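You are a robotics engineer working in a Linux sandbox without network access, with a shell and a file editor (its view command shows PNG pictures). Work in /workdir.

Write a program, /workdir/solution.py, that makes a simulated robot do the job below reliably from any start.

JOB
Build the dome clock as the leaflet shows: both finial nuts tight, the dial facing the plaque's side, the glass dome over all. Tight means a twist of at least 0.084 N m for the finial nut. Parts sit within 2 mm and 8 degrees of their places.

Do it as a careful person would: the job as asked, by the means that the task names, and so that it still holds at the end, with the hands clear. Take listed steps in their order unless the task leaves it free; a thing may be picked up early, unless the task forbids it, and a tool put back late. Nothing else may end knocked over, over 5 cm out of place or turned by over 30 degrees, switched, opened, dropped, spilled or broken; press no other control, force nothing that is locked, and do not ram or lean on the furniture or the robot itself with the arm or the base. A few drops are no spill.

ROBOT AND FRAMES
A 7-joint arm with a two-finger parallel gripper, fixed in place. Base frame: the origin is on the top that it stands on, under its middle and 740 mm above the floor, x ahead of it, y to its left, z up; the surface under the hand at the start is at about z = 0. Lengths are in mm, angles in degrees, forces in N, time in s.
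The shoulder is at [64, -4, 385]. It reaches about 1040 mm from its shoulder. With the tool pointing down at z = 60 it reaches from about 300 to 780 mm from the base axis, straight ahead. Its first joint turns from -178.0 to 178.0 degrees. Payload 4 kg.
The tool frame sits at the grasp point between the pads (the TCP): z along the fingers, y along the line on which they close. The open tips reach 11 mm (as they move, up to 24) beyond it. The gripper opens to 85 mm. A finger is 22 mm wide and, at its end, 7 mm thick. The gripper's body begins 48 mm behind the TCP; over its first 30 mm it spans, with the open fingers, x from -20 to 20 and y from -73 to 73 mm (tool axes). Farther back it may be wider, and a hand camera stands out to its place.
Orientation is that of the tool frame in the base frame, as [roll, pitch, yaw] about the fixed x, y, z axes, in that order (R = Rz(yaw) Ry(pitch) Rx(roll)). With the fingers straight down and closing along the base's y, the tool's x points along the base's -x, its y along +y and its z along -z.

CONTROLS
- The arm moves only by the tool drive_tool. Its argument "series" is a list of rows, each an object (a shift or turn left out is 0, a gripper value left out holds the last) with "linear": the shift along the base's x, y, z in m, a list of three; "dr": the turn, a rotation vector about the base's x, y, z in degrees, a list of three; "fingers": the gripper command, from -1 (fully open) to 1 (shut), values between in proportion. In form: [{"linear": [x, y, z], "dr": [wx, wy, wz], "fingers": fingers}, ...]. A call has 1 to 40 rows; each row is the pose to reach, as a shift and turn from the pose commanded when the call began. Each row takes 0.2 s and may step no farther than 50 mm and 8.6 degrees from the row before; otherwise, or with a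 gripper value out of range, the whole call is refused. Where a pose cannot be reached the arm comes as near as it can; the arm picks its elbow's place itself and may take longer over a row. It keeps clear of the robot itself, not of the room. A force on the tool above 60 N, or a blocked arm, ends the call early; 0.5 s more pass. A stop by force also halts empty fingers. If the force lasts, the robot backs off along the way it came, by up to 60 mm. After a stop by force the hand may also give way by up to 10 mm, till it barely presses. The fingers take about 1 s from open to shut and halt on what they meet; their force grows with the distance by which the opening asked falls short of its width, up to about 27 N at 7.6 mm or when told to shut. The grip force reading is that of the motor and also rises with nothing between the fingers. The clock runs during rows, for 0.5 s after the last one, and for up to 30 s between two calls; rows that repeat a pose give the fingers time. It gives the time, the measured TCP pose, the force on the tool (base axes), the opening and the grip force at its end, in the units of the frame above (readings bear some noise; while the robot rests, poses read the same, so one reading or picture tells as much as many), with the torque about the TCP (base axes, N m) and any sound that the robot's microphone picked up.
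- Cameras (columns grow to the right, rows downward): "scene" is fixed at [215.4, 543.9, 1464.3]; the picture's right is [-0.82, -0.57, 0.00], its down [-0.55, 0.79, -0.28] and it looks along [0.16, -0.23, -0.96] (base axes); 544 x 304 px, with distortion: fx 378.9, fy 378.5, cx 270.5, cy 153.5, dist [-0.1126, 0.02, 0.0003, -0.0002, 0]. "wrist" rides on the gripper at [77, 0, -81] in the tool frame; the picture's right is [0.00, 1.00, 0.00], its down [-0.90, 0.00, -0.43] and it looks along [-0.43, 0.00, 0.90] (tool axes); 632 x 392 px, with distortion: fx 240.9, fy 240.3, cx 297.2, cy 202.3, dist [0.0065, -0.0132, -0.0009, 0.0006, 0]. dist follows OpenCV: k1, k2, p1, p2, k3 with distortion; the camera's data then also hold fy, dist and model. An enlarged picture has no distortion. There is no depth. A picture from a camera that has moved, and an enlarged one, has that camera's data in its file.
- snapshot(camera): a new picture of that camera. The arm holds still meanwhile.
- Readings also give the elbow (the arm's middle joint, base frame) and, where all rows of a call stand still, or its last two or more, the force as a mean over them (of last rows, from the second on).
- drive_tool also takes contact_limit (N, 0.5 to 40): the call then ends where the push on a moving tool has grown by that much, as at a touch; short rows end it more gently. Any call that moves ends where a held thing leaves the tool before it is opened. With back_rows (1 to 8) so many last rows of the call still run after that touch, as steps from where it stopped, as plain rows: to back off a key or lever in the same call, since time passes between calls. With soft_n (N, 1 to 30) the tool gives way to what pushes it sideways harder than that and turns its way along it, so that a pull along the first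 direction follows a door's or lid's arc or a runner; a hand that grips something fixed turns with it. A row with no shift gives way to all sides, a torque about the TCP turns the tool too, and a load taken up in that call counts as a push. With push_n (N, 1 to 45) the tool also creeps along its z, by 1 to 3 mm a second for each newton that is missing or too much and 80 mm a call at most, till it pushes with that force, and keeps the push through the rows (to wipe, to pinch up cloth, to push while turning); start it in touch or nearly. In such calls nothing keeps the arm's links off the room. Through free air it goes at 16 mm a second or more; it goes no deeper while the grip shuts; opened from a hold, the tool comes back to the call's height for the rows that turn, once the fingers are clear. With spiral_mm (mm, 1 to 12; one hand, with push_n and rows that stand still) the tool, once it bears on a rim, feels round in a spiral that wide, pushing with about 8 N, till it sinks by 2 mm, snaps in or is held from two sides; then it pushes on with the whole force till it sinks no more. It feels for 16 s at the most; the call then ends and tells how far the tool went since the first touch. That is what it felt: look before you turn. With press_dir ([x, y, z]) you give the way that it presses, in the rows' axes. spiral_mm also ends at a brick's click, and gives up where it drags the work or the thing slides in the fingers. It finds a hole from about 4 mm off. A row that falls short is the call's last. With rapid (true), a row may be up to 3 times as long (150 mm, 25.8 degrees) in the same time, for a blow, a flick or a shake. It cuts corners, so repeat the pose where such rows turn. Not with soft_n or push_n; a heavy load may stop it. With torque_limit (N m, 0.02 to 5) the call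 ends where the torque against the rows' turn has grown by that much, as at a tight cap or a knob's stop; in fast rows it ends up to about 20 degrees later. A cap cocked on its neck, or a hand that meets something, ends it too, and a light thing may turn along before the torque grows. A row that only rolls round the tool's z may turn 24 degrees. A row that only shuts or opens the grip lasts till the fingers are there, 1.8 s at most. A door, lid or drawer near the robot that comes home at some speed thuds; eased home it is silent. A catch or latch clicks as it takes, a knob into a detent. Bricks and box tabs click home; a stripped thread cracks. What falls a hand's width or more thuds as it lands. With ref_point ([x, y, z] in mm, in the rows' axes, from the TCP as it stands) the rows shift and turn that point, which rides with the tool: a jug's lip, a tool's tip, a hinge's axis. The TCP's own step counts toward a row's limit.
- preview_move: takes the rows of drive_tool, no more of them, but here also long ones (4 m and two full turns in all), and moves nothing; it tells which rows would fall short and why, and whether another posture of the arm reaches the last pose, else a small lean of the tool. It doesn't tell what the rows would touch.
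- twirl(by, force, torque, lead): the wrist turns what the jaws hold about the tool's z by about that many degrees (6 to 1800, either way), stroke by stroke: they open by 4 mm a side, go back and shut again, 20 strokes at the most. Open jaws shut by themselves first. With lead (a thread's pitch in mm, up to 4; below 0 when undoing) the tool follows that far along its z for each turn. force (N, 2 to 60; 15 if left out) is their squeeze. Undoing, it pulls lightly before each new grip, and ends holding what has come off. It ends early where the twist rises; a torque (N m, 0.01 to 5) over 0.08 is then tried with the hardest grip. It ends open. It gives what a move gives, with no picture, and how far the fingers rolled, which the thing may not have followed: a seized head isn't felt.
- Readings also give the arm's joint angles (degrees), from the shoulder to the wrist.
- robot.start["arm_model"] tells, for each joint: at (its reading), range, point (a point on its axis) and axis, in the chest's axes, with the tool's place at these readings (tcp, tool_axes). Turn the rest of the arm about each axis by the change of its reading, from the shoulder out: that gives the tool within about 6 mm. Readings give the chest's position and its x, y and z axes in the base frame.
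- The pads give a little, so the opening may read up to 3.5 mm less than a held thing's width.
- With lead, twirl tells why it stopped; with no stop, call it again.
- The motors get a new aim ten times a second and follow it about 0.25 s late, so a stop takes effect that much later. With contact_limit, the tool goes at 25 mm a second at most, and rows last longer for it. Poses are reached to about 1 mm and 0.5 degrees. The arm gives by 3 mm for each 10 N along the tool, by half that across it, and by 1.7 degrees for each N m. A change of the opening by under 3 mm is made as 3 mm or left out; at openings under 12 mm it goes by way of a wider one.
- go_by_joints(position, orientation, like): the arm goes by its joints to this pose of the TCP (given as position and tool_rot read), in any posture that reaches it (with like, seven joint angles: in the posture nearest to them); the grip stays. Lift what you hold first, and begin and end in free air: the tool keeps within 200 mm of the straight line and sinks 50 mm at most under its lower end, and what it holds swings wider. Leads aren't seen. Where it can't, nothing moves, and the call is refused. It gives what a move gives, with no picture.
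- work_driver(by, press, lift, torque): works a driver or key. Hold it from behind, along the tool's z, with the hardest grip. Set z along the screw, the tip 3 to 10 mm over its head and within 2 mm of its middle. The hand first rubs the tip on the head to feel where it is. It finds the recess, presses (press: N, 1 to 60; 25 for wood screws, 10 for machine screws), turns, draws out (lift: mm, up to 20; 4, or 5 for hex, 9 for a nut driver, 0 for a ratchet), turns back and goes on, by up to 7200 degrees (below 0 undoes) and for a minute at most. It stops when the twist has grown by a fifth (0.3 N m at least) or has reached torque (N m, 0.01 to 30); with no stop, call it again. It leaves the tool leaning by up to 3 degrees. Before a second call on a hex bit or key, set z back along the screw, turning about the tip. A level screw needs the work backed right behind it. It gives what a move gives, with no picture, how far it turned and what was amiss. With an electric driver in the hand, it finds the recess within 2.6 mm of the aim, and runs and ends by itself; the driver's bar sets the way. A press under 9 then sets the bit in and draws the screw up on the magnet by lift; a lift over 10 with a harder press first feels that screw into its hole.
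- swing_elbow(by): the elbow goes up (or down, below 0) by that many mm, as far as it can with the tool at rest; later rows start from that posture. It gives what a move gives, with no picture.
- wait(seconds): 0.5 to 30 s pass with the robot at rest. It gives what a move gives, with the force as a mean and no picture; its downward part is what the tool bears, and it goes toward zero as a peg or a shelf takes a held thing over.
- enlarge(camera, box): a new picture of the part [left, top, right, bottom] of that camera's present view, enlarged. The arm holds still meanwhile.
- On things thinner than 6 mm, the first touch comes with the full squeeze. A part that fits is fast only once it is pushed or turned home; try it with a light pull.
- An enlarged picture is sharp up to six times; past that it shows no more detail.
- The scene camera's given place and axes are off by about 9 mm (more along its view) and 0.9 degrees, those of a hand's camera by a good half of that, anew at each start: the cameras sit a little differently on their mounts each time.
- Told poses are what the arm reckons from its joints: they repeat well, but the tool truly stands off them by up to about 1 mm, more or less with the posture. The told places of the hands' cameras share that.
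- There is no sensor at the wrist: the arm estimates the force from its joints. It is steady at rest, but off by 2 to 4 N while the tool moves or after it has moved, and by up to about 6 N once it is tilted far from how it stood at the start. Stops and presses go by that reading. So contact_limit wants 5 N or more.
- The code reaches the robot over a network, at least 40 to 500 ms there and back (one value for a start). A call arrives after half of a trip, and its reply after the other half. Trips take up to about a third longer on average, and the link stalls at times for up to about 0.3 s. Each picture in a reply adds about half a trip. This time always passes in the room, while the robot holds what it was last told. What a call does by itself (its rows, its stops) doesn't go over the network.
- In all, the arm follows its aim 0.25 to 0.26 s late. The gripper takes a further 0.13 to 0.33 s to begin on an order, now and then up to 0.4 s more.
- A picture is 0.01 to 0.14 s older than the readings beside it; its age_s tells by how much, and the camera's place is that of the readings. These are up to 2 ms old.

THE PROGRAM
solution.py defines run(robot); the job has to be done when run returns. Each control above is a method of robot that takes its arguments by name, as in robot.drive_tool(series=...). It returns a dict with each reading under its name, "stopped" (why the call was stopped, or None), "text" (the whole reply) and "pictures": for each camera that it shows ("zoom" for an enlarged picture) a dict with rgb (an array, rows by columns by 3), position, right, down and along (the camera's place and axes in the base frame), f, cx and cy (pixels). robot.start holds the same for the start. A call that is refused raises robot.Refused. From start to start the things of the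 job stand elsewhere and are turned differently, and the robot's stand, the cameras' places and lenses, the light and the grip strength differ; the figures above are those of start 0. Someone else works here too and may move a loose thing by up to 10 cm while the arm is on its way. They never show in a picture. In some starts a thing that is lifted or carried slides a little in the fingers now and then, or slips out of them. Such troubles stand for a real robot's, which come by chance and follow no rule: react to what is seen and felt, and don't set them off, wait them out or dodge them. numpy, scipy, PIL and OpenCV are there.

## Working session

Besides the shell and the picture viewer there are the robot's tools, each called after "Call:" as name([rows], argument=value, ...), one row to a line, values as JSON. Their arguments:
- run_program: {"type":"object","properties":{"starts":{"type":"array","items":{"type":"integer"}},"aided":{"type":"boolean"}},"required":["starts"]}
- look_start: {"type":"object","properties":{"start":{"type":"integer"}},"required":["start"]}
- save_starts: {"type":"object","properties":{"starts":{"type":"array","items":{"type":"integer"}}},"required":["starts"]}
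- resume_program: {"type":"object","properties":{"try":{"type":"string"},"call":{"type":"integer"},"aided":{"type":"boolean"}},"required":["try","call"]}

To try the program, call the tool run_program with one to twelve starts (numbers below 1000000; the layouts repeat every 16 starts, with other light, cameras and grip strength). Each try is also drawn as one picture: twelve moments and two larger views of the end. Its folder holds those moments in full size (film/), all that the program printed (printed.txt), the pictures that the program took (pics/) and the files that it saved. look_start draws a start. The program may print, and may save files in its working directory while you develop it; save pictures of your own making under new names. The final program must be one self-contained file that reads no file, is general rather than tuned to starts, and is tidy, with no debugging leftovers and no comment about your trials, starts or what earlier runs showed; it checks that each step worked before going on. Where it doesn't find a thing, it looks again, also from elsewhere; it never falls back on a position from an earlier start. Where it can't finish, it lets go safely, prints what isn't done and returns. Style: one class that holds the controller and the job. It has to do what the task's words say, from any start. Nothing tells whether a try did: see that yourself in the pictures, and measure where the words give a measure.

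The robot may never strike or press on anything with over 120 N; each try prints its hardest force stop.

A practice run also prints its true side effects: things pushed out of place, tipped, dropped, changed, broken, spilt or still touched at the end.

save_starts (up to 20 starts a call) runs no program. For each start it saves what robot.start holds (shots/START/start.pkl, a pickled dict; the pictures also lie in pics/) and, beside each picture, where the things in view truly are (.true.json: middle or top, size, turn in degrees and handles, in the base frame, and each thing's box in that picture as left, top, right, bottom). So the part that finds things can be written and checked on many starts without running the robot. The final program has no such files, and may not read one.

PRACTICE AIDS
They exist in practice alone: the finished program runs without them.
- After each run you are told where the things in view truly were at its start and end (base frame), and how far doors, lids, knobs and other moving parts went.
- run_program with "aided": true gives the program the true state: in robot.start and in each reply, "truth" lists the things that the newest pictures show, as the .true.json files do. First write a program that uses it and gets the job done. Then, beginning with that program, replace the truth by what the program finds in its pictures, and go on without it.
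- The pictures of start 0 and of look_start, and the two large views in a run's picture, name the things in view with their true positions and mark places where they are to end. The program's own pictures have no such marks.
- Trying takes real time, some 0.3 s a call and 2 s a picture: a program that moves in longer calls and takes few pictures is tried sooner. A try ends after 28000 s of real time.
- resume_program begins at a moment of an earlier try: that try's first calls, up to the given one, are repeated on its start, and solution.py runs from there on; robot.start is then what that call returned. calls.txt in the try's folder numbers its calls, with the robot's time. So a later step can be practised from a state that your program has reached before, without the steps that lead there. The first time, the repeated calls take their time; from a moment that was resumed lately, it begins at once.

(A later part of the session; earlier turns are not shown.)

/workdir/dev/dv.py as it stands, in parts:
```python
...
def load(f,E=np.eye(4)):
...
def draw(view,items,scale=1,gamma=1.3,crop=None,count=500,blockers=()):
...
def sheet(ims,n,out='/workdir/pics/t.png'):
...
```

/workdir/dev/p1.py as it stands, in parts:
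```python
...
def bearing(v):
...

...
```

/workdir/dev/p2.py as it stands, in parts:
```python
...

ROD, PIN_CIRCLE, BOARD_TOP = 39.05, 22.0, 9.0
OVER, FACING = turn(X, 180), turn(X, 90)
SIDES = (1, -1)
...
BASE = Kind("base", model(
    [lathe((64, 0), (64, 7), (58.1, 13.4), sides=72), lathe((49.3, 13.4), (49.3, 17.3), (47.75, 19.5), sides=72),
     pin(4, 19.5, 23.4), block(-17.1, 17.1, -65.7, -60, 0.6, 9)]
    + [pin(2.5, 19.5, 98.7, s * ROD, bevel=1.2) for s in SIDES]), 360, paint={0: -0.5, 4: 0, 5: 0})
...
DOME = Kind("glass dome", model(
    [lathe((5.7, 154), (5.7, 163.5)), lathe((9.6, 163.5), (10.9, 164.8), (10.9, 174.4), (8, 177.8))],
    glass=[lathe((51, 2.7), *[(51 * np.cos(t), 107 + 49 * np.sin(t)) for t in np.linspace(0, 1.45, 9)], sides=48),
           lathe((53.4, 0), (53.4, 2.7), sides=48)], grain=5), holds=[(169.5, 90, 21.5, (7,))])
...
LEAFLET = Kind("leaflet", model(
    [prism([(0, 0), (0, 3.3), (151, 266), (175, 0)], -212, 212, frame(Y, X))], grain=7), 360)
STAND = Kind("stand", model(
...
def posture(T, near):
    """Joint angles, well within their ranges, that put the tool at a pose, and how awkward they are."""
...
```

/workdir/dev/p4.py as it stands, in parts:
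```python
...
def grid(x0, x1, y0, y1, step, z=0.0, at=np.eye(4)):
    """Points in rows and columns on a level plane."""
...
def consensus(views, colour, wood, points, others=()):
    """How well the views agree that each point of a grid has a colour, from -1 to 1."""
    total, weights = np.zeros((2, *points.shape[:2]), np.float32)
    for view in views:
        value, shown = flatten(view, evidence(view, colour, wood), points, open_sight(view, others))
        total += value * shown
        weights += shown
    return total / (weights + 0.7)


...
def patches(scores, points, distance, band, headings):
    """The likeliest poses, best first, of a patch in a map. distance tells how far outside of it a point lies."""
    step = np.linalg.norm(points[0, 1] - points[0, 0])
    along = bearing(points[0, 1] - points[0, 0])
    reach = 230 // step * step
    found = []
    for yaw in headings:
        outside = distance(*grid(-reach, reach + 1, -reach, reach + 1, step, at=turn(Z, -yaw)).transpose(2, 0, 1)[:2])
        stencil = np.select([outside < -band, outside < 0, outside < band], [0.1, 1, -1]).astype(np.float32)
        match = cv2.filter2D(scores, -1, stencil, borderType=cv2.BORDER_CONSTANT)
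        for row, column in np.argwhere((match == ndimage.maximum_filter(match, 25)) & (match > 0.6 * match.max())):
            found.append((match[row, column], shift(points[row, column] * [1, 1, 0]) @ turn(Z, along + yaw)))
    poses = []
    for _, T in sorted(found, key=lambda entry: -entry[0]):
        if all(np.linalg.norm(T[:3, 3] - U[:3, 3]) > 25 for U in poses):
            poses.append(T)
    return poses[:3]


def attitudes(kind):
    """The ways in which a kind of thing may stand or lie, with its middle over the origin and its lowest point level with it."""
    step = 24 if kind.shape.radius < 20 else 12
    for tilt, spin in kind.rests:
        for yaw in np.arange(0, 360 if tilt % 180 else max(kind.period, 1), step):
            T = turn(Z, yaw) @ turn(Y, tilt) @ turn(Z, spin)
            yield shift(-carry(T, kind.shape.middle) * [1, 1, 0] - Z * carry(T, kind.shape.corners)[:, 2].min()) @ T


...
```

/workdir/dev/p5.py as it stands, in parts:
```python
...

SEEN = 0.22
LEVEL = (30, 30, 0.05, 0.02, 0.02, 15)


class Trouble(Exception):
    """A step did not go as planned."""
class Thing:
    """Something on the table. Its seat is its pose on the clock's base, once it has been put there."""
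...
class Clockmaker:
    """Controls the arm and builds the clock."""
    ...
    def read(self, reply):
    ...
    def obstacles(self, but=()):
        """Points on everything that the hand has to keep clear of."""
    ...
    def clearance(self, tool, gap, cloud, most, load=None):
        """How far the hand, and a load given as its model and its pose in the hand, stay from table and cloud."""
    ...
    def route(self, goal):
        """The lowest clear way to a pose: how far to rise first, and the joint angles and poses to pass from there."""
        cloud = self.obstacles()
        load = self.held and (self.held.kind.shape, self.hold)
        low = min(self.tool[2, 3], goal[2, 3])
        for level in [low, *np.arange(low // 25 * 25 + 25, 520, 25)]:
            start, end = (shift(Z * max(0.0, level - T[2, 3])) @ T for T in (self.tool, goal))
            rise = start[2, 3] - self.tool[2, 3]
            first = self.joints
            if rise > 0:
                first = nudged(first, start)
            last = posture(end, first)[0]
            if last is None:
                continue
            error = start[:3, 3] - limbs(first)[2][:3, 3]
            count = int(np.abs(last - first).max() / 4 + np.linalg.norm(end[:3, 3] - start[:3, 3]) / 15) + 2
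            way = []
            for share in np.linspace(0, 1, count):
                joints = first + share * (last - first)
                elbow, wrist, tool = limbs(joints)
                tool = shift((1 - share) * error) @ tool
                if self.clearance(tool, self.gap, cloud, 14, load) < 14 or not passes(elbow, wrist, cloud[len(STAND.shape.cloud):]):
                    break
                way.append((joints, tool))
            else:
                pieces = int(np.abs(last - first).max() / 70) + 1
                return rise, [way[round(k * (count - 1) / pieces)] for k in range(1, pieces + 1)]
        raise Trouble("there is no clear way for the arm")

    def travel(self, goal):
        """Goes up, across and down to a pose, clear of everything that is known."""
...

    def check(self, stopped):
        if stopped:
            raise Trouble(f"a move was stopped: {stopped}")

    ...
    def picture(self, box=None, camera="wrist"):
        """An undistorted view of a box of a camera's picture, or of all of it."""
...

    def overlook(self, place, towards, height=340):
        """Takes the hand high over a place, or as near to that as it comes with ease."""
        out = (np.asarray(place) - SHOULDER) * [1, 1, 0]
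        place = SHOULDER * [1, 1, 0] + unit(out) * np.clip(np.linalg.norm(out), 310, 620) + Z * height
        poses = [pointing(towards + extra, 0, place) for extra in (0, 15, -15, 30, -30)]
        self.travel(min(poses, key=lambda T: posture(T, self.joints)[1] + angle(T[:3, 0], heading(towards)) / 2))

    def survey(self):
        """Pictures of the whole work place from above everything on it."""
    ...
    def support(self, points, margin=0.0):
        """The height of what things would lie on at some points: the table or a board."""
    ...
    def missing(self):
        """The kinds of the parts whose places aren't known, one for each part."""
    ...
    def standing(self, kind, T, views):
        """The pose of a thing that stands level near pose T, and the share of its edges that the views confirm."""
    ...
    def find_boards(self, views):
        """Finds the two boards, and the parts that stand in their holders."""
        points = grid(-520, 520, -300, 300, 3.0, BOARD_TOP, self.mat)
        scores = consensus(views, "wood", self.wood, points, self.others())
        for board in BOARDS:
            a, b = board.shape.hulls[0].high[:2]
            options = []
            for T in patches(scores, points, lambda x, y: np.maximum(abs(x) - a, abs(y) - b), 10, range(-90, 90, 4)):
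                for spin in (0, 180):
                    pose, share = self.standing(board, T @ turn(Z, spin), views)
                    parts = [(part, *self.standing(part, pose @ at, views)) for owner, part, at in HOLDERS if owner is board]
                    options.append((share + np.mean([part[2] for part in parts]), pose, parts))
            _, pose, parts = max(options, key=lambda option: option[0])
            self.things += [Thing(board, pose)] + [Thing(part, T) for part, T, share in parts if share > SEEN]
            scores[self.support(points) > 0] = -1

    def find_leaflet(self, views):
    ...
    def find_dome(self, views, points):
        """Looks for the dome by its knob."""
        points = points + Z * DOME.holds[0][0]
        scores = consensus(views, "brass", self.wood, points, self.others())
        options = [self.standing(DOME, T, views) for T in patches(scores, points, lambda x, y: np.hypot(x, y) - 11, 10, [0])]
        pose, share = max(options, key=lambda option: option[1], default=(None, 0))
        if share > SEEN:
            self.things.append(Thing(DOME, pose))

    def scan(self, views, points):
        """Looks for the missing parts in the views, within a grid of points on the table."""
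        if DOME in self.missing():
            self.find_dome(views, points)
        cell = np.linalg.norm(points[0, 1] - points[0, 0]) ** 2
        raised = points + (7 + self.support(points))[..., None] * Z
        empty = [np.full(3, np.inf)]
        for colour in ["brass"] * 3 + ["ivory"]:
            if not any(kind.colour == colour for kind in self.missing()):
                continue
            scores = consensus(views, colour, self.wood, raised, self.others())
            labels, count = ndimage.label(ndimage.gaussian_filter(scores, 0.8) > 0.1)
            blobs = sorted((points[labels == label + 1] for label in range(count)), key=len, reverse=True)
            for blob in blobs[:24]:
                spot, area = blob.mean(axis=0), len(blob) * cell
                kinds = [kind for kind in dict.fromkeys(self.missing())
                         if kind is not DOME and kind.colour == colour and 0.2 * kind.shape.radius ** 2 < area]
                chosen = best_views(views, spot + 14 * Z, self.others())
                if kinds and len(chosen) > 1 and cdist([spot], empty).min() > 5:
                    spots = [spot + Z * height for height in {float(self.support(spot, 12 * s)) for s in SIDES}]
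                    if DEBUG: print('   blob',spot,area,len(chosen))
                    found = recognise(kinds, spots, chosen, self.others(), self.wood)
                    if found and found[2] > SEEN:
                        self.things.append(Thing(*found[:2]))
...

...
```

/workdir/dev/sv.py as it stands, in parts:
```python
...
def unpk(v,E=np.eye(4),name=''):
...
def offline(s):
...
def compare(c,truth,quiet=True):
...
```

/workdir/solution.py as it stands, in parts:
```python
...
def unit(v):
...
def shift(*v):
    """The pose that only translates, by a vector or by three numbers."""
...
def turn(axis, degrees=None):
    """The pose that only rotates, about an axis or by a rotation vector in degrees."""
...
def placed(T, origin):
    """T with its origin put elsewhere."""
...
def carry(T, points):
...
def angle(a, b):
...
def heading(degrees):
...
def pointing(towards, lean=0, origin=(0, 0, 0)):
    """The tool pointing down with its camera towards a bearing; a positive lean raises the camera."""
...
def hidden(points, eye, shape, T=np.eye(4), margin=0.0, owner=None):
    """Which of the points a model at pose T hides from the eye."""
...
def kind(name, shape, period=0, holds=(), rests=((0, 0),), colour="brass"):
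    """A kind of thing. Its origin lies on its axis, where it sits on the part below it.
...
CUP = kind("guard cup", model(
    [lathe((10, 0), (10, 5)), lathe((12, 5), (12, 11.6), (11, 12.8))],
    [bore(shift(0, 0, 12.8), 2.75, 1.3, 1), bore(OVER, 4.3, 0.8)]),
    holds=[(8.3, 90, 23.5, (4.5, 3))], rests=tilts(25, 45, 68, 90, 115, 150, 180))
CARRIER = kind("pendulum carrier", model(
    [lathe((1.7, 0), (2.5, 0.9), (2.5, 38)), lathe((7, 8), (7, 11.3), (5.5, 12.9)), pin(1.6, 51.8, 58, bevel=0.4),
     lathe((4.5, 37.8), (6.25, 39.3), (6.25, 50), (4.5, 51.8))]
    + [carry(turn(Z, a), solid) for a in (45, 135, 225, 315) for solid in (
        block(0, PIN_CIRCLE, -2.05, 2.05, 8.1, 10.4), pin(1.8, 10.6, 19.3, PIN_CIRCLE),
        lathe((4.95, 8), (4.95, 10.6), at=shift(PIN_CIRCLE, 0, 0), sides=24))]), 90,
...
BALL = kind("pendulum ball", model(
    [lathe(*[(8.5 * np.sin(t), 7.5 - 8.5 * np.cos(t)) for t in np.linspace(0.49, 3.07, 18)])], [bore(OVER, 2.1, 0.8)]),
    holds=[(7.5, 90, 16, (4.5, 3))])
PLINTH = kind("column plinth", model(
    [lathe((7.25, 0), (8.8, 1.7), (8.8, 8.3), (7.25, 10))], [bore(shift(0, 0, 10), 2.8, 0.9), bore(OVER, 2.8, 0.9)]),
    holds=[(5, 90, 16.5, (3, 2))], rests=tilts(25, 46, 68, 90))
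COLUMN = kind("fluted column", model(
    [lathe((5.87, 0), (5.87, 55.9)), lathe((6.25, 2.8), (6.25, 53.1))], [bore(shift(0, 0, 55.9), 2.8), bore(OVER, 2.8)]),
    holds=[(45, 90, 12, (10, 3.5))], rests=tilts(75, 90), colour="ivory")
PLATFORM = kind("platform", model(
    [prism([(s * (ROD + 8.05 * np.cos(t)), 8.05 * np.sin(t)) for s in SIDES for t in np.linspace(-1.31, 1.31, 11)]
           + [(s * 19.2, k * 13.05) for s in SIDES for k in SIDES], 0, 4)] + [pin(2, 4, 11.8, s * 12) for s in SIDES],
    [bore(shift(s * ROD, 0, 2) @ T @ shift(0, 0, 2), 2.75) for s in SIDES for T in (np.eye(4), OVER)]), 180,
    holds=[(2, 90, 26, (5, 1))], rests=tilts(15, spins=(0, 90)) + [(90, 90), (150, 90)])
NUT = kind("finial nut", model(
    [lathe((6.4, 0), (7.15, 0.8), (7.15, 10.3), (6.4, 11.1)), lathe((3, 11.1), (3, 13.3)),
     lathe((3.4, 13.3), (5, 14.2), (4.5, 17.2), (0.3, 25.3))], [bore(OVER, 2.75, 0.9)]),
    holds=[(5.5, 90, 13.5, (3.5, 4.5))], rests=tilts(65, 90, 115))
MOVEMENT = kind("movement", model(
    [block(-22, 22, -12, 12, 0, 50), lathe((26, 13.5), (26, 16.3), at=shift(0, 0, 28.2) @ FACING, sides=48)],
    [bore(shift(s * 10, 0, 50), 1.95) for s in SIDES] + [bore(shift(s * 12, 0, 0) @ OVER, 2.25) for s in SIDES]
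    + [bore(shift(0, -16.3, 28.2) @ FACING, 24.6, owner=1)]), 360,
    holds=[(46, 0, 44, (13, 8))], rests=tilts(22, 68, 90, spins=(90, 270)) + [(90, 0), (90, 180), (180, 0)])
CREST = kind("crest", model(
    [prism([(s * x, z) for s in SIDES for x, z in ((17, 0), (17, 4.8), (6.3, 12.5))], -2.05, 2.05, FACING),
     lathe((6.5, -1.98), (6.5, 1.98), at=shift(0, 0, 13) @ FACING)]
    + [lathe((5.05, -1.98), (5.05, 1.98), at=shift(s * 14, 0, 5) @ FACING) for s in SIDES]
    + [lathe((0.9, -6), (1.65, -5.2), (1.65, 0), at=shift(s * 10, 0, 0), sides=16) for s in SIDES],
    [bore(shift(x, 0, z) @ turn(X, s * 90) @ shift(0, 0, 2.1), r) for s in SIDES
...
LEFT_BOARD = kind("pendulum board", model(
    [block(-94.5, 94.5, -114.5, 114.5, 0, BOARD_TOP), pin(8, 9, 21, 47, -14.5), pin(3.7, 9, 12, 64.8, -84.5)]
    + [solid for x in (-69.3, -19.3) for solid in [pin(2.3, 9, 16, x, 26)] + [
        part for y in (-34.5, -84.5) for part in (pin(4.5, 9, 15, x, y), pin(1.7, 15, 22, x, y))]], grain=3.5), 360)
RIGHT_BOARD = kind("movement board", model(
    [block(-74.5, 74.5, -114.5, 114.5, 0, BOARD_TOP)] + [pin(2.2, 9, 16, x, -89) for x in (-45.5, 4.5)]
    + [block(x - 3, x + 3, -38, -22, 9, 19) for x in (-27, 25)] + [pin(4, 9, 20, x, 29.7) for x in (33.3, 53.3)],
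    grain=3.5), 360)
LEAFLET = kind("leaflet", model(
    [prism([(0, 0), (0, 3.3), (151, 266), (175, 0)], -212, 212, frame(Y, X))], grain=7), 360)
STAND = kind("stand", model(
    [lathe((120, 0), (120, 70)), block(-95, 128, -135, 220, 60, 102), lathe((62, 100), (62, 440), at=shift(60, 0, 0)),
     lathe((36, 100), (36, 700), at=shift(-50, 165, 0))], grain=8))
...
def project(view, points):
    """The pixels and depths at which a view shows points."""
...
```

View /workdir/pics/t.png

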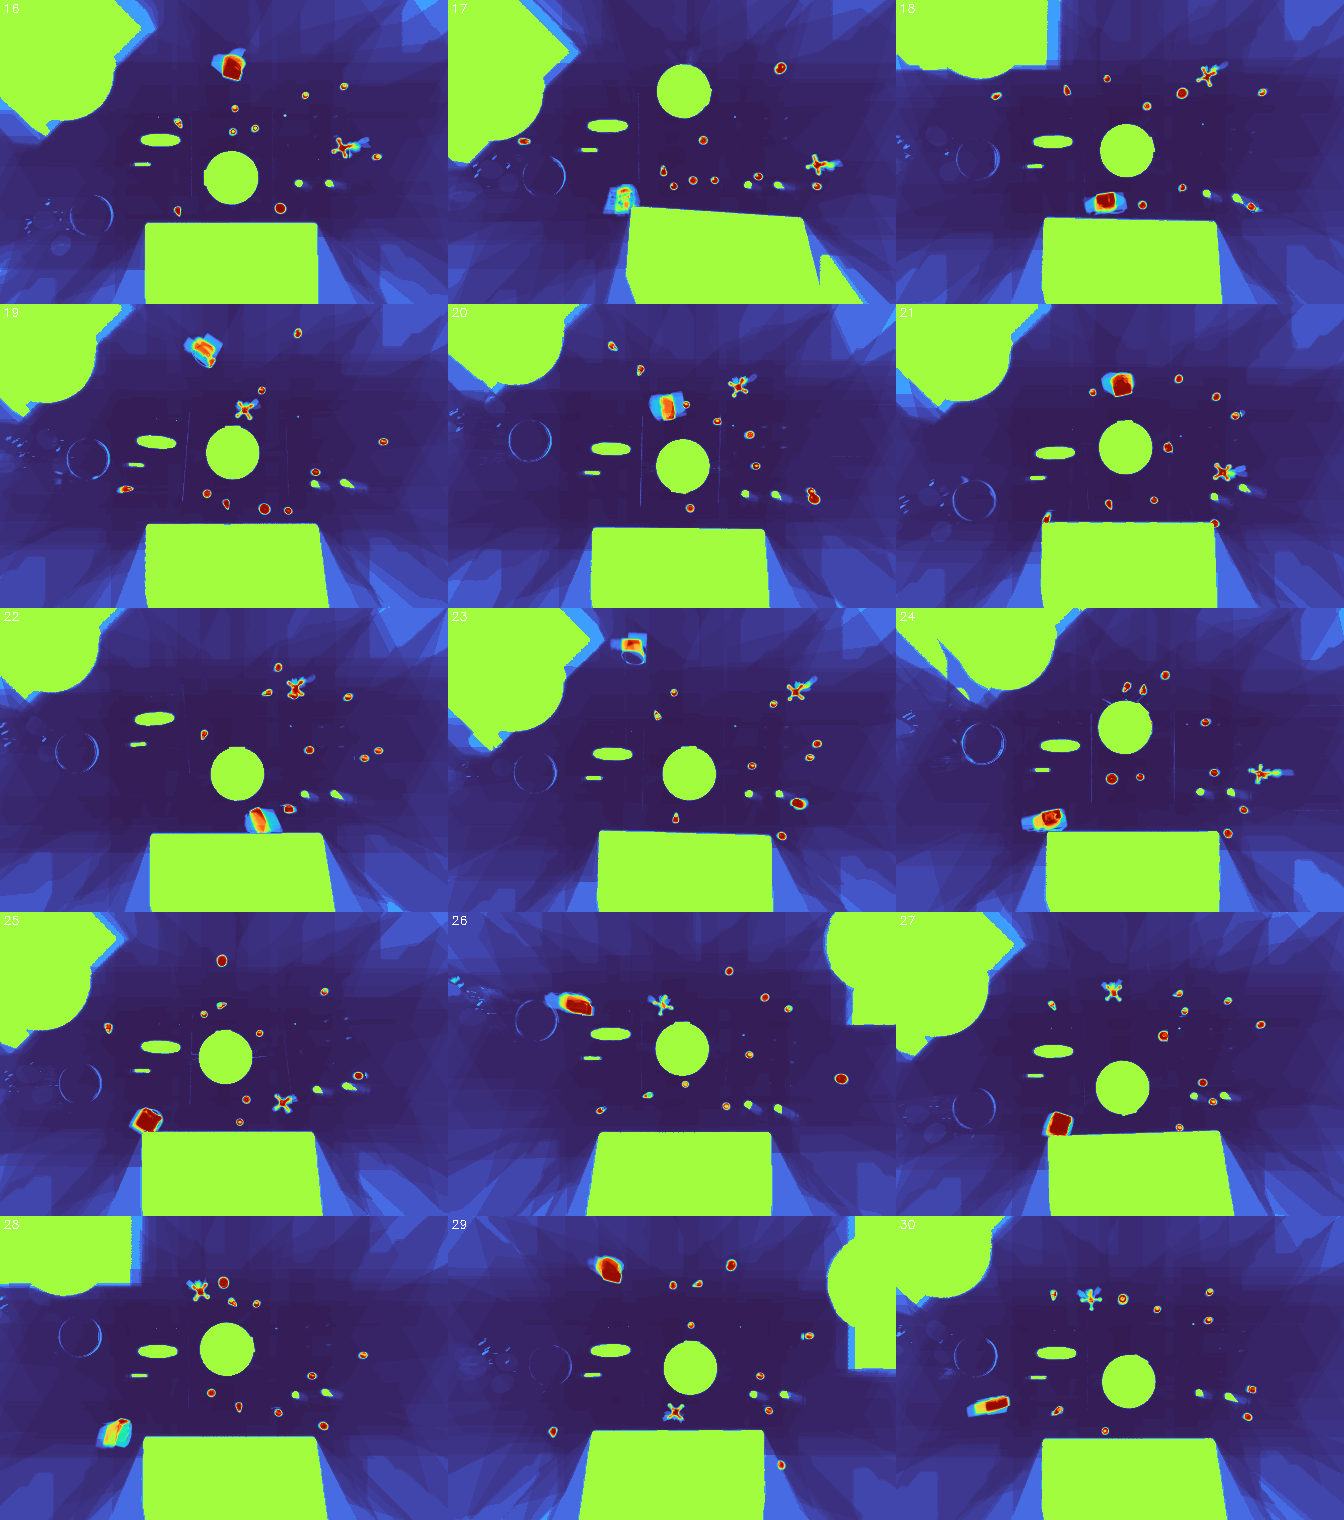

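```bash
cd /workdir && python3 - <<'EOF'
s=open('dev/p4.py').read()
s=s.replace("    return total / (weights + 0.7)","    return (total - 0.5) / (weights + 0.5)")
open('dev/p4.py','w').write(s)
s=open('dev/p5.py').read()
a=s.index("    def scan(self");
s=s[:a]+'''    def find_base(self, views):
        """Looks for the clock's base by its brass plate and its plaque."""
        points = grid(-620, 620, -480, 480, 3.0, PLATE_TOP, self.mat)
        scores = consensus(views, "brass", self.wood, points, self.others())
        for T in patches(scores, points, lambda x, y: np.hypot(x, y) - 48, 12, [0]):
            T = self.standing(BASE, T, views)[0]
            ring = np.array([[T[:3, 3] + 63 * heading(degrees) + 8 * Z for degrees in range(360)]])
            plaque = ndimage.uniform_filter1d(consensus(views, "brass", self.wood, ring)[0], 33, mode="wrap").argmax()
            pose, share = self.standing(BASE, shift(T[:3, 3]) @ turn(Z, plaque + 90), views)
            if share > SEEN:
                self.things.append(Thing(BASE, pose))
                return

    def blobs(self, views, points, colour):
        """Where the views agree on a colour that no known thing explains, as middles and areas, largest first."""
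        scores = consensus(views, colour, self.wood, points + (7 + self.support(points))[..., None] * Z, self.others())
        labels, count = ndimage.label(ndimage.gaussian_filter(scores, 0.8) > -0.3)
        cell = np.linalg.norm(points[0, 1] - points[0, 0]) ** 2
        found = [(points[labels == label].mean(axis=0), np.sum(labels == label) * cell) for label in range(1, count + 1)
                 if scores[labels == label].max() > 0]
        return sorted((blob for blob in found if blob[1] > 45), key=lambda blob: -blob[1])

    def identify(self, spot, kinds, size):
        """Looks closely at a spot and notes which of some kinds of thing is there."""
        views = self.look(spot + (0.4 * size + self.support(spot)) * Z, size, 3, 40, 215)
        spots = [spot + Z * height for height in {float(self.support(spot, 12 * s)) for s in SIDES}]
        found = len(views) > 1 and recognise(kinds, spots, views, self.others(), self.wood)
        if found and found[2] > SEEN:
            self.things.append(Thing(*found[:2]))
            return self.things[-1]

    def scan(self, views, points):
        """Looks for the missing parts wherever the views show something new, within a grid of points on the table."""
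        if DOME in self.missing():
            self.find_dome(views, points)
        empty = [np.full(3, np.inf)]
        self.floor = LOOSE_TOP
        for colour in ["brass"] * 3 + ["ivory"]:
            if any(kind.colour == colour for kind in self.missing()):
                for spot, area in self.blobs(views, points, colour)[:20]:
                    kinds = [kind for kind in dict.fromkeys(self.missing()) if kind not in (BASE, DOME)
                             and kind.colour == colour and 0.2 * kind.shape.radius ** 2 < area]
                    size = 8 + 1.3 * max((kind.shape.radius for kind in kinds), default=0)
                    if kinds and cdist([spot], empty).min() > 5 and not self.identify(spot, kinds, size):
                        empty.append(spot)
        self.floor = 0.0

    def take_stock(self, views):
        """Finds everything on the table in the views of a survey."""
        self.find_leaflet(views)
        self.find_base(views)
        self.find_boards(views)
        self.scan(views, grid(-620, 620, -480, 480, 2.5, 0, self.mat))
'''
s=s.replace('''    def overlook(self''','''    def close_up(self, place, size):
        """An enlarged view of what lies within some distance of a place."""
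        lens = Record(pose=self.tool @ self.mount @ self.correction, f=self.lens["f"],
                      centre=np.array([self.lens["cx"], self.lens["cy"]]))
        pixel, depth = project(lens, place)
        whole = np.array(self.lens["rgb"].shape[1::-1])
        half = whole * np.clip(size * lens.f / depth / whole[1], 1 / 12, 1 / 2)
        pixel = np.clip(pixel, half, whole - half)
        return self.picture(np.r_[pixel - half, pixel + half])

    def look(self, place, size, count, slant, distance, but=(), seen=()):
        """Enlarged views of a place from several sides, if possible at a slant from the vertical and at a distance."""
        cloud, others = self.obstacles(), self.others(*but)
        target = place + size / 3 * np.array([[0, 0, 0], X, -X, Y, -Y])
        options = []
        for towards, lean, farther in product(range(0, 360, 15), range(-40, 61, 10), (1, 1.25, 1.6)):
            T = pointing(towards, lean)
            sight = T[:3, :3] @ SIGHT
            T = placed(T, place - farther * distance * sight - T[:3, :3] @ self.mount[:3, 3])
            cost = abs(angle(sight, -Z) - slant) + 30 * (farther - 1) + 0.2 * max(lean, 0)
            if cost < 60:
                joints, awkward = posture(T, self.joints)
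                options += [(cost + 0.3 * awkward, T, sight, joints)] * (joints is not None)
        views = []
        while options and len(views) < count:
            sights = [place - view.pose[:3, 3] for view in [*seen, *views]]
            apart = 0.8 * angle(np.sin(np.radians(slant)) * X + np.cos(np.radians(slant)) * Z, turn(Z, 360 / max(count, 3))[:3, :3] @ (np.sin(np.radians(slant)) * X + np.cos(np.radians(slant)) * Z))
            options.sort(key=lambda o: -o[0] - 0.03 * np.abs(o[3] - self.joints).sum()
                         - sum(max(0.0, apart - angle(o[2], sight)) for sight in sights))
            while options:
                _, T, _, _ = options.pop()
                eye = carry(T, self.mount[:3, 3])
                if (self.clearance(T, self.gap, cloud, MARGIN) >= MARGIN
                        and not any(hidden(target, eye, shape, at).sum() > 1 for shape, at, _ in others) and self.reach(T)):
                    views.append(self.close_up(place, size))
                    break
        return views

    def overlook(self''')
s=s.replace('''    def check(self, stopped):''','''    def reach(self, goal):
        """Travels to a pose if there is a clear way to it, and tells whether there was."""
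        try:
            self.route(goal)
        except Trouble:
            return False
        self.travel(goal)
        return True

    def check(self, stopped):''')
s=s.replace("cloud, 14, load) < 14","cloud, MARGIN, load) < MARGIN")
s=s.replace("SEEN = 0.22\n","SEEN = 0.22\nMARGIN = 12.0\nLOOSE_TOP = 72.0\nSIGHT = unit([-0.57, 0, 0.82])\n")
open('dev/p5.py','w').write(s)
s=open('dev/p2.py').read()
s=s.replace("ROD, PIN_CIRCLE, BOARD_TOP = 39.05, 22.0, 9.0","ROD, PIN_CIRCLE, PLATE_TOP, BOARD_TOP = 39.05, 22.0, 19.5, 9.0")
open('dev/p2.py','w').write(s)
EOF
cat > dev/patch_stock.py <<'EOF'

import pickle,time
DEBUG=0
def pk(v): return dict(png=cv2.imencode('.png',v.rgb)[1],told=v.told,f=v.f,centre=v.centre,tool=v.blockers[0][1] if v.blockers else None)
def run(robot):
    c=Clockmaker(robot);TR={};LOG=[]
    e=robot.enlarge
    def enl(**k):
        r=e(**k)
        for t in r.get('truth',[]): TR[(t['name'],tuple(t['centre']))]=t
        return r
    robot.enlarge=enl
    global recognise
    rec=recognise
    def rec2(kinds,spots,views,others,wood):
        r=rec(kinds,spots,views,others,wood)
        LOG.append(dict(kinds=[k.name for k in kinds],spots=spots,views=[pk(v) for v in views],things=[(t.kind.name,t.pose) for t in c.things],result=r and (r[0].name,r[1],r[2])))
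        return r
    recognise=rec2
    try:
        c.take_stock(c.survey())
    finally:
        pickle.dump(dict(log=LOG,truth=list(TR.values()),E=c.correction,wood=c.wood,mat=c.mat,table=c.table,things=[(t.kind.name,t.pose) for t in c.things]),open('stock.pkl','wb'))
    print('missing',[k.name for k in c.missing()],len(LOG),round(time.process_time()))
EOF
cat dev/p[1-5].py dev/patch_stock.py > solution.py
cat > dev/t15.py <<'EOF'
exec(open('/workdir/dev/sv.py').read())
for s in map(int,sys.argv[1:]):
    c,d=offline(s);t0=time.time();views=d.views+d.wide[2:]
    c.find_leaflet(views);c.find_base(views);c.find_boards(views);pts=grid(-620, 620, -480, 480, 2.5, 0, c.mat);c.find_dome(views,pts)
    print(s,round(time.time()-t0),len(c.things),[round(a) for _,a in c.blobs(views,pts,'brass')],*compare(c,d.truth))
EOF
export OMP_NUM_THREADS=1; (python3 dev/t15.py 16 17 18 19 20 21 22 23 > /tmp/a.txt 2>&1 &  python3 dev/t15.py 24 25 26 27 28 29 30 31 > /tmp/b.txt 2>&1; wait; cat /tmp/a.txt /tmp/b.txt)
```

```text
Still running in the background as job /tmp/bash_jobs.1000/9a5cfa6a86f1 (pid 2873).
```

```bash
cat /tmp/a.txt /tmp/b.txt; ps aux | grep t15 | head; free -m
```

```text
agent     3018  0.0  0.0   4320  2684 ?        S    06:07   0:00 grep t15
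               total        used        free      shared  buff/cache   available
Mem:            3984        1499        2294          13         413        2485
Swap:              0           0           0
```

```bash
cd /workdir && pkill -f t15.py; python3 - <<'EOF'
s=open('dev/p4.py').read()
a=s.index("    found = []\n    for yaw in headings:");b=s.index("def attitudes")
s=s[:a]+'''    matches = []
    for yaw in headings:
        around = grid(-reach, reach + 1, -reach, reach + 1, step, at=turn(Z, -yaw))
        outside = distance(around[..., 0], around[..., 1])
        stencil = np.select([outside < -band, outside < 0, outside < band], [0.1, 1, -1]).astype(np.float32)
        matches.append(cv2.filter2D(scores + 1, -1, stencil, borderType=cv2.BORDER_CONSTANT))
    match, poses = np.max(matches, axis=0), []
    for _ in range(3):
        best = np.unravel_index(match.argmax(), match.shape)
        poses.append(shift(points[best] * [1, 1, 0]) @ turn(Z, along + headings[np.argmax([m[best] for m in matches])]))
        match[np.linalg.norm(points - points[best], axis=-1) < 30] = -np.inf
    return poses


'''+s[b:]
open('dev/p4.py','w').write(s)
s=open('dev/p5.py').read()
s=s.replace("max(options, key=lambda option: option[1], default=(None, 0))","max(options, key=lambda option: option[1])")
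open('dev/p5.py','w').write(s)
EOF
cat dev/p[1-5].py dev/patch_stock.py > solution.py
export OMP_NUM_THREADS=1; (timeout 200 python3 dev/t15.py 16 17 18 19 20 21 22 23 > /tmp/a.txt 2>&1 &  timeout 200 python3 dev/t15.py 24 25 26 27 28 29 30 31 > /tmp/b.txt 2>&1; wait; cat /tmp/a.txt /tmp/b.txt)
```

```text
16 4 10 [2950, 1138, 588, 300, 300, 250, 244, 219, 219, 213, 206]
17 5 10 [1906, 1131, 631, 381, 331, 306, 306, 300, 288, 250, 238] glass dome [239. -63.] e[-1.5 -2.7 -0.1] tilt 0/0 dy 0
18 4 8 [2469, 956, 562, 319, 300, 288, 281, 281, 238, 212, 200]
19 5 10 [2238, 938, 600, 413, 331, 325, 313, 306, 300, 275, 250, 219]
20 5 10 [2131, 894, 844, 312, 306, 294, 281, 275, 275, 262, 62]
21 5 8 [2763, 2756, 1181, 438, 350, 325, 313, 300, 300, 263, 250, 238, 150]
22 5 10 [2238, 1213, 463, 356, 294, 294, 294, 281, 269, 269]
23 5 10 [1656, 956, 775, 338, 319, 281, 269, 263, 263, 225, 213, 75]
24 5 10 [2863, 1000, 606, 363, 338, 331, 319, 313, 300, 288, 263]
25 5 10 [3081, 838, 594, 344, 344, 288, 238, 238, 238, 231, 225]
26 4 10 [3256, 669, 556, 300, 294, 250, 244, 219, 206, 206, 200]
27 5 10 [3087, 794, 525, 312, 287, 262, 244, 200, 200, 194, 181]
28 5 10 [2400, 1006, 600, 362, 306, 288, 281, 281, 275, 256, 238]
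29 5 10 [3150, 800, 556, 356, 300, 262, 256, 250, 244, 238, 188] leaflet [502. 462.] e[ 0.9 -8.7 -0. ] tilt 0/0 dy 0
30 4 10 [2625, 1794, 550, 488, 344, 338, 319, 256, 256, 244, 244, 238]
31 4 8 [2844, 938, 638, 369, 325, 319, 306, 288, 281, 256, 256]
```

```bash
cd /workdir && cat > dev/t16.py <<'EOF'
exec(open('/workdir/dev/sv.py').read())
for s in map(int,sys.argv[1:]):
    c,d=offline(s);t0=time.time();views=d.views+d.wide[2:]
    c.find_leaflet(views);c.find_base(views)
    st=c.standing
    def st2(k,T,v):
        r=st(k,T,v);print('  ',k.name,T[:2,3],round(bearing(T[:3,0])),r[0][:2,3],round(r[1],2)) if k in BOARDS else 0;return r
    c.standing=st2
    c.find_boards(views);print([t.kind.name for t in c.things])
EOF
timeout 200 python3 dev/t16.py 18 21 31 | awk 'NR%2==1 || /stand/'
```

```text
   pendulum board [514.5 -51. ] 0 [518.71 -52.28] 0.09
   pendulum board [514.5 759. ] 0 [516.   759.69] 0.1
   pendulum board [103.5 759. ] 0 [100.56 757.94] 0.1
   movement board [313.5 189. ] 92 [313.25 187.39] 0.44
   movement board [ 82.5 288. ] 0 [ 81.77 289.48] 0.16
   movement board [ 82.5 363. ] 0 [ 80.82 362.17] 0.15
['stand', 'leaflet', 'base', 'pendulum board', 'movement board', 'platform', 'crest']
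   pendulum board [642.86 258.39] -117 [644.5  258.68] 0.49
   pendulum board [ 326.79 -333.46] 135 [ 328.53 -334.32] 0.06
   pendulum board [899.54 239.3 ] 135 [899.58 238.54] 0.08
   movement board [197.39 148.08] 135 [194.72 150.42] 0.15
   movement board [220.72 171.42] 135 [217.96 173.88] 0.15
   movement board [407.4  358.09] 135 [406.63 359.43] 0.15
['stand', 'leaflet', 'base', 'pendulum board', 'fluted column', 'fluted column', 'movement board']
   pendulum board [ 319.29 -390.96] -45 [ 320.05 -391.  ] 0.1
   pendulum board [892.04 181.8 ] -45 [891.45 180.37] 0.11
   pendulum board [601.42 472.42] -45 [600.5 473.1] 0.14
   movement board [344.74 -72.76] 47 [343.04 -73.74] 0.48
   movement board [ 334.13 -405.81] -45 [ 333.78 -402.86] 0.16
   movement board [906.89 166.95] -45 [903.71 168.38] 0.16
['stand', 'leaflet', 'base', 'pendulum board', 'movement board', 'platform', 'crest']
```

```bash
cd /workdir && sed -i 's/cv2.filter2D(scores + 1, -1/cv2.filter2D(scores, -1/' dev/p4.py && sed -i 's/points = grid(-520, 520, -300, 300, 3.0, BOARD_TOP, self.mat)/points = grid(-420, 421, -138, 139, 3.0, BOARD_TOP, self.mat)/' dev/p5.py
cat dev/p[1-5].py dev/patch_stock.py > solution.py
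export OMP_NUM_THREADS=1; (timeout 200 python3 dev/t15.py 16 17 18 19 20 21 22 23 > /tmp/a.txt 2>&1 &  timeout 200 python3 dev/t15.py 24 25 26 27 28 29 30 31 > /tmp/b.txt 2>&1; wait; cat /tmp/a.txt /tmp/b.txt)
```

```text
16 5 10 [2950, 1138, 588, 300, 300, 250, 244, 219, 219, 213, 206]
17 4 10 [1906, 1131, 631, 381, 331, 306, 306, 300, 288, 250, 238] glass dome [239. -63.] e[-1.5 -2.7 -0.1] tilt 0/0 dy 0
18 5 10 [2469, 956, 562, 350, 319, 300, 281, 281, 238, 238, 212]
19 4 10 [2238, 938, 600, 413, 331, 325, 313, 306, 300, 275, 250, 219]
20 4 10 [2131, 894, 844, 312, 306, 294, 281, 275, 275, 262, 62]
21 5 10 [2763, 1181, 438, 350, 313, 300, 300, 263, 250, 238, 225]
22 5 10 [2238, 1213, 463, 356, 294, 294, 294, 281, 269, 269]
23 5 10 [1656, 956, 775, 338, 319, 281, 269, 263, 263, 225, 213, 75]
24 5 10 [2863, 1000, 606, 363, 338, 331, 319, 313, 300, 288, 263]
25 4 10 [3081, 838, 594, 344, 344, 288, 238, 238, 238, 231, 225]
26 4 10 [3256, 669, 556, 300, 294, 250, 244, 219, 206, 206, 200]
27 4 10 [3087, 794, 525, 312, 287, 262, 244, 200, 200, 194, 181]
28 5 10 [2400, 1006, 600, 362, 306, 288, 281, 281, 275, 256, 238]
29 5 10 [3150, 800, 556, 356, 300, 262, 256, 250, 244, 238, 188] leaflet [502. 462.] e[ 0.9 -8.7 -0. ] tilt 0/0 dy 0
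30 5 10 [2625, 1794, 550, 488, 344, 338, 319, 256, 256, 244, 244, 238]
31 5 10 [2844, 925, 638, 344, 325, 319, 306, 281, 275, 256, 256]
```

```bash
cd /workdir && sed -i 's/(151, 266), (175, 0)/(151, 266), (193, 0)/' dev/p2.py && cat dev/p[1-5].py dev/patch_stock.py > solution.py
```

```text
(no output)
```

Call:
run_program(starts=[33,36], aided=true)

```text
start 33: the program ran to its end; ended at 417 s after 214 calls; force stops 0; side effects: none; picture: runs/015_start33/film.png
truly, at the start (base frame, mm): dome clock base middle [339.0, 341.0, 50.0], turned 123.0 degrees; guard cup middle [468.0, 553.0, 7.0], turned -38.0 degrees; pendulum carrier middle [703.0, 446.0, 29.0], turned 104.0 degrees; pendulum ball middle [742.0, 409.0, 8.0], turned -85.0 degrees; pendulum ball middle [621.0, 322.0, 17.0], turned -40.0 degrees; pendulum ball middle [489.0, 156.0, 8.0], turned 143.0 degrees; pendulum ball middle [551.0, 238.0, 8.0], turned 32.0 degrees; column plinth middle [513.0, 200.0, 5.0], turned -85.0 degrees; fluted column middle [671.0, 342.0, 37.0], turned -136.0 degrees; column plinth middle [460.0, 289.0, 5.0], turned 43.0 degrees; fluted column middle [617.0, 289.0, 37.0], turned -136.0 degrees; clock platform middle [268.0, 146.0, 25.0], turned -135.0 degrees; dome clock movement middle [430.0, 52.0, 30.0], turned 134.0 degrees; dial crest middle [279.0, 72.0, 27.0], turned -135.0 degrees; glass dome middle [241.0, -60.0, 89.0], turned -136.0 degrees; finial nut middle [442.0, 166.0, 7.0], turned 138.0 degrees
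truly, at the end (base frame, mm): dome clock base middle [339.0, 341.0, 50.0], turned 123.0 degrees; guard cup middle [468.0, 553.0, 7.0], turned -38.0 degrees; pendulum carrier middle [703.0, 446.0, 29.0], turned 104.0 degrees; pendulum ball middle [742.0, 409.0, 8.0], turned -85.0 degrees; pendulum ball middle [621.0, 322.0, 17.0], turned -40.0 degrees; column plinth middle [513.0, 200.0, 5.0], turned -85.0 degrees; fluted column middle [671.0, 342.0, 37.0], turned -136.0 degrees; column plinth middle [460.0, 289.0, 5.0], turned 43.0 degrees; fluted column middle [617.0, 289.0, 37.0], turned -136.0 degrees; clock platform middle [268.0, 146.0, 25.0], turned -135.0 degrees; dome clock movement middle [430.0, 52.0, 30.0], turned 134.0 degrees; dial crest middle [279.0, 72.0, 27.0], turned -135.0 degrees; glass dome middle [241.0, -60.0, 89.0], turned -136.0 degrees; finial nut middle [442.0, 166.0, 7.0], turned 138.0 degrees; pendulum parts board middle [579.0, 371.0, 13.0], turned -136.0 degrees; leaflet middle [667.0, 104.0, 133.0], turned -139.0 degrees
missing ['column plinth', 'movement'] 12 36

start 36: the program ran to its end; ended at 367 s after 210 calls; force stops 0; side effects: none; picture: runs/015_start36/film.png
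truly, at the start (base frame, mm): dome clock base middle [532.0, 75.0, 50.0], turned 42.0 degrees; guard cup middle [820.0, 252.0, 7.0], turned -10.0 degrees; pendulum carrier middle [488.0, 311.0, 29.0], turned 64.0 degrees; pendulum ball middle [428.0, 189.0, 8.0], turned 170.0 degrees; pendulum ball middle [512.0, 215.0, 8.0], turned 100.0 degrees; pendulum ball middle [801.0, 261.0, 8.0], turned -174.0 degrees; pendulum ball middle [660.0, 206.0, 17.0], turned -30.0 degrees; column plinth middle [594.0, 251.0, 14.0], turned -126.0 degrees; fluted column middle [744.0, 191.0, 37.0], turned -136.0 degrees; column plinth middle [621.0, 15.0, 5.0], turned -27.0 degrees; fluted column middle [690.0, 139.0, 37.0], turned -136.0 degrees; clock platform middle [377.0, -22.0, 25.0], turned -136.0 degrees; dome clock movement middle [406.0, 145.0, 27.0], turned -35.0 degrees; dial crest middle [387.0, -96.0, 27.0], turned -136.0 degrees; glass dome middle [216.0, -156.0, 89.0], turned -118.0 degrees; finial nut middle [287.0, 164.0, 7.0], turned -66.0 degrees
truly, at the end (base frame, mm): dome clock base middle [532.0, 75.0, 50.0], turned 42.0 degrees; guard cup middle [820.0, 252.0, 7.0], turned -10.0 degrees; pendulum carrier middle [488.0, 311.0, 29.0], turned 64.0 degrees; pendulum ball middle [428.0, 189.0, 8.0], turned 170.0 degrees; pendulum ball middle [512.0, 215.0, 8.0], turned 100.0 degrees; pendulum ball middle [801.0, 261.0, 8.0], turned -174.0 degrees; pendulum ball middle [660.0, 206.0, 17.0], turned -30.0 degrees; column plinth middle [594.0, 251.0, 14.0], turned -126.0 degrees; fluted column middle [744.0, 191.0, 37.0], turned -136.0 degrees; column plinth middle [621.0, 15.0, 5.0], turned -27.0 degrees; fluted column middle [690.0, 139.0, 37.0], turned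 -136.0 degrees; clock platform middle [377.0, -22.0, 25.0], turned -136.0 degrees; dome clock movement middle [406.0, 145.0, 27.0], turned -35.0 degrees; dial crest middle [387.0, -96.0, 27.0], turned -136.0 degrees; glass dome middle [216.0, -156.0, 89.0], turned -118.0 degrees; finial nut middle [287.0, 164.0, 7.0], turned -66.0 degrees
missing ['column plinth', 'column plinth'] 12 32
```

```bash
cd /workdir && cat >> dev/sv.py <<'EOF'
ALL=[BASE,CUP,CARRIER,BALL,PLINTH,COLUMN,PLATFORM,NUT,MOVEMENT,CREST,DOME,LEFT_BOARD,RIGHT_BOARD,LEAFLET,STAND];KN={k.name:k for k in ALL}
def stock(s):
    f=sorted(glob.glob(f'/workdir/runs/*_start{s}/stock.pkl'))[-1];d=Record(**pickle.load(open(f,'rb')))
    for e in d.log: e['views']=[unpk(v,d.E) for v in e['views']]
    return d
EOF
cat > dev/t17.py <<'EOF'
exec(open('/workdir/dev/sv.py').read())
ims=[]
for s in map(int,sys.argv[1:]):
    d=stock(s)
    for e in d.log:
        t=min(d.truth,key=lambda t:np.linalg.norm(np.array(t['centre'][:2])-e['spots'][0][:2]))
        r=e['result']
        print(t['name'],t['tilt'],'->',r and (r[0],round(r[2],2),round(angle(r[1][:3,2],Z))),[round(angle(v.pose[:3,3]-e['spots'][0],Z)) for v in e['views']])
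        row=[cv2.resize(draw(v,[(KN[r[0]].shape,r[1])] if r else [],1,count=200),None,fx=.37,fy=.37,interpolation=cv2.INTER_AREA) for v in e['views']]
        ims+=row+[row[0]*0]*(3-len(row))
sheet(ims,6)
EOF
python3 dev/t17.py 33 36
```

```text
dome clock movement 68 -> ('movement', np.float64(0.19), 89) [33, 33, 33]
pendulum carrier 0 -> ('pendulum carrier', np.float64(0.51), 0) [42, 42, 15]
guard cup 0 -> ('guard cup', np.float64(0.54), 0) [33, 33, 33]
glass dome 0 -> ('finial nut', np.float64(0.39), 89) [43, 43, 52]
column plinth 0 -> ('pendulum ball', np.float64(0.61), 21) [33, 42, 33]
column plinth 0 -> ('column plinth', np.float64(0.53), 0) [33, 33, 33]
pendulum ball 0 -> ('movement', np.float64(0.09), 69) [42, 42, 15]
pendulum ball 0 -> ('pendulum ball', np.float64(0.56), 3) [33, 42, 33]
finial nut 90 -> ('finial nut', np.float64(0.39), 90) [35, 44, 34]
pendulum ball 0 -> ('pendulum ball', np.float64(0.4), 23) [35, 35, 35]
pendulum ball 0 -> ('pendulum ball', np.float64(0.33), 23) [35, 35, 35]
pendulum carrier 0 -> None [45, 35, 16]
dome clock movement 0 -> ('movement', np.float64(0.23), 4) [31, 31, 31]
guard cup 0 -> ('guard cup', np.float64(0.41), 1) [41, 40, 13]
pendulum carrier 0 -> ('pendulum carrier', np.float64(0.36), 0) [41, 31, 31]
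column plinth 0 -> ('pendulum ball', np.float64(0.3), 11) [33, 32, 42]
finial nut 90 -> ('finial nut', np.float64(0.34), 91) [43, 42, 43]
column plinth 0 -> ('pendulum ball', np.float64(0.38), 15) [32, 33, 33]
pendulum ball 0 -> ('pendulum ball', np.float64(0.21), 15) [42, 32, 33]
finial nut 90 -> ('finial nut', np.float64(0.3), 91) [33, 33, 32]
pendulum ball 0 -> ('pendulum ball', np.float64(0.3), 38) [33, 33, 33]
pendulum ball 0 -> ('pendulum ball', np.float64(0.33), 30) [33, 33, 33]
pendulum carrier 0 -> None [33, 33, 33]
pendulum ball 100 -> ('column plinth', np.float64(0.2), 43) [43, 43, 14]
```

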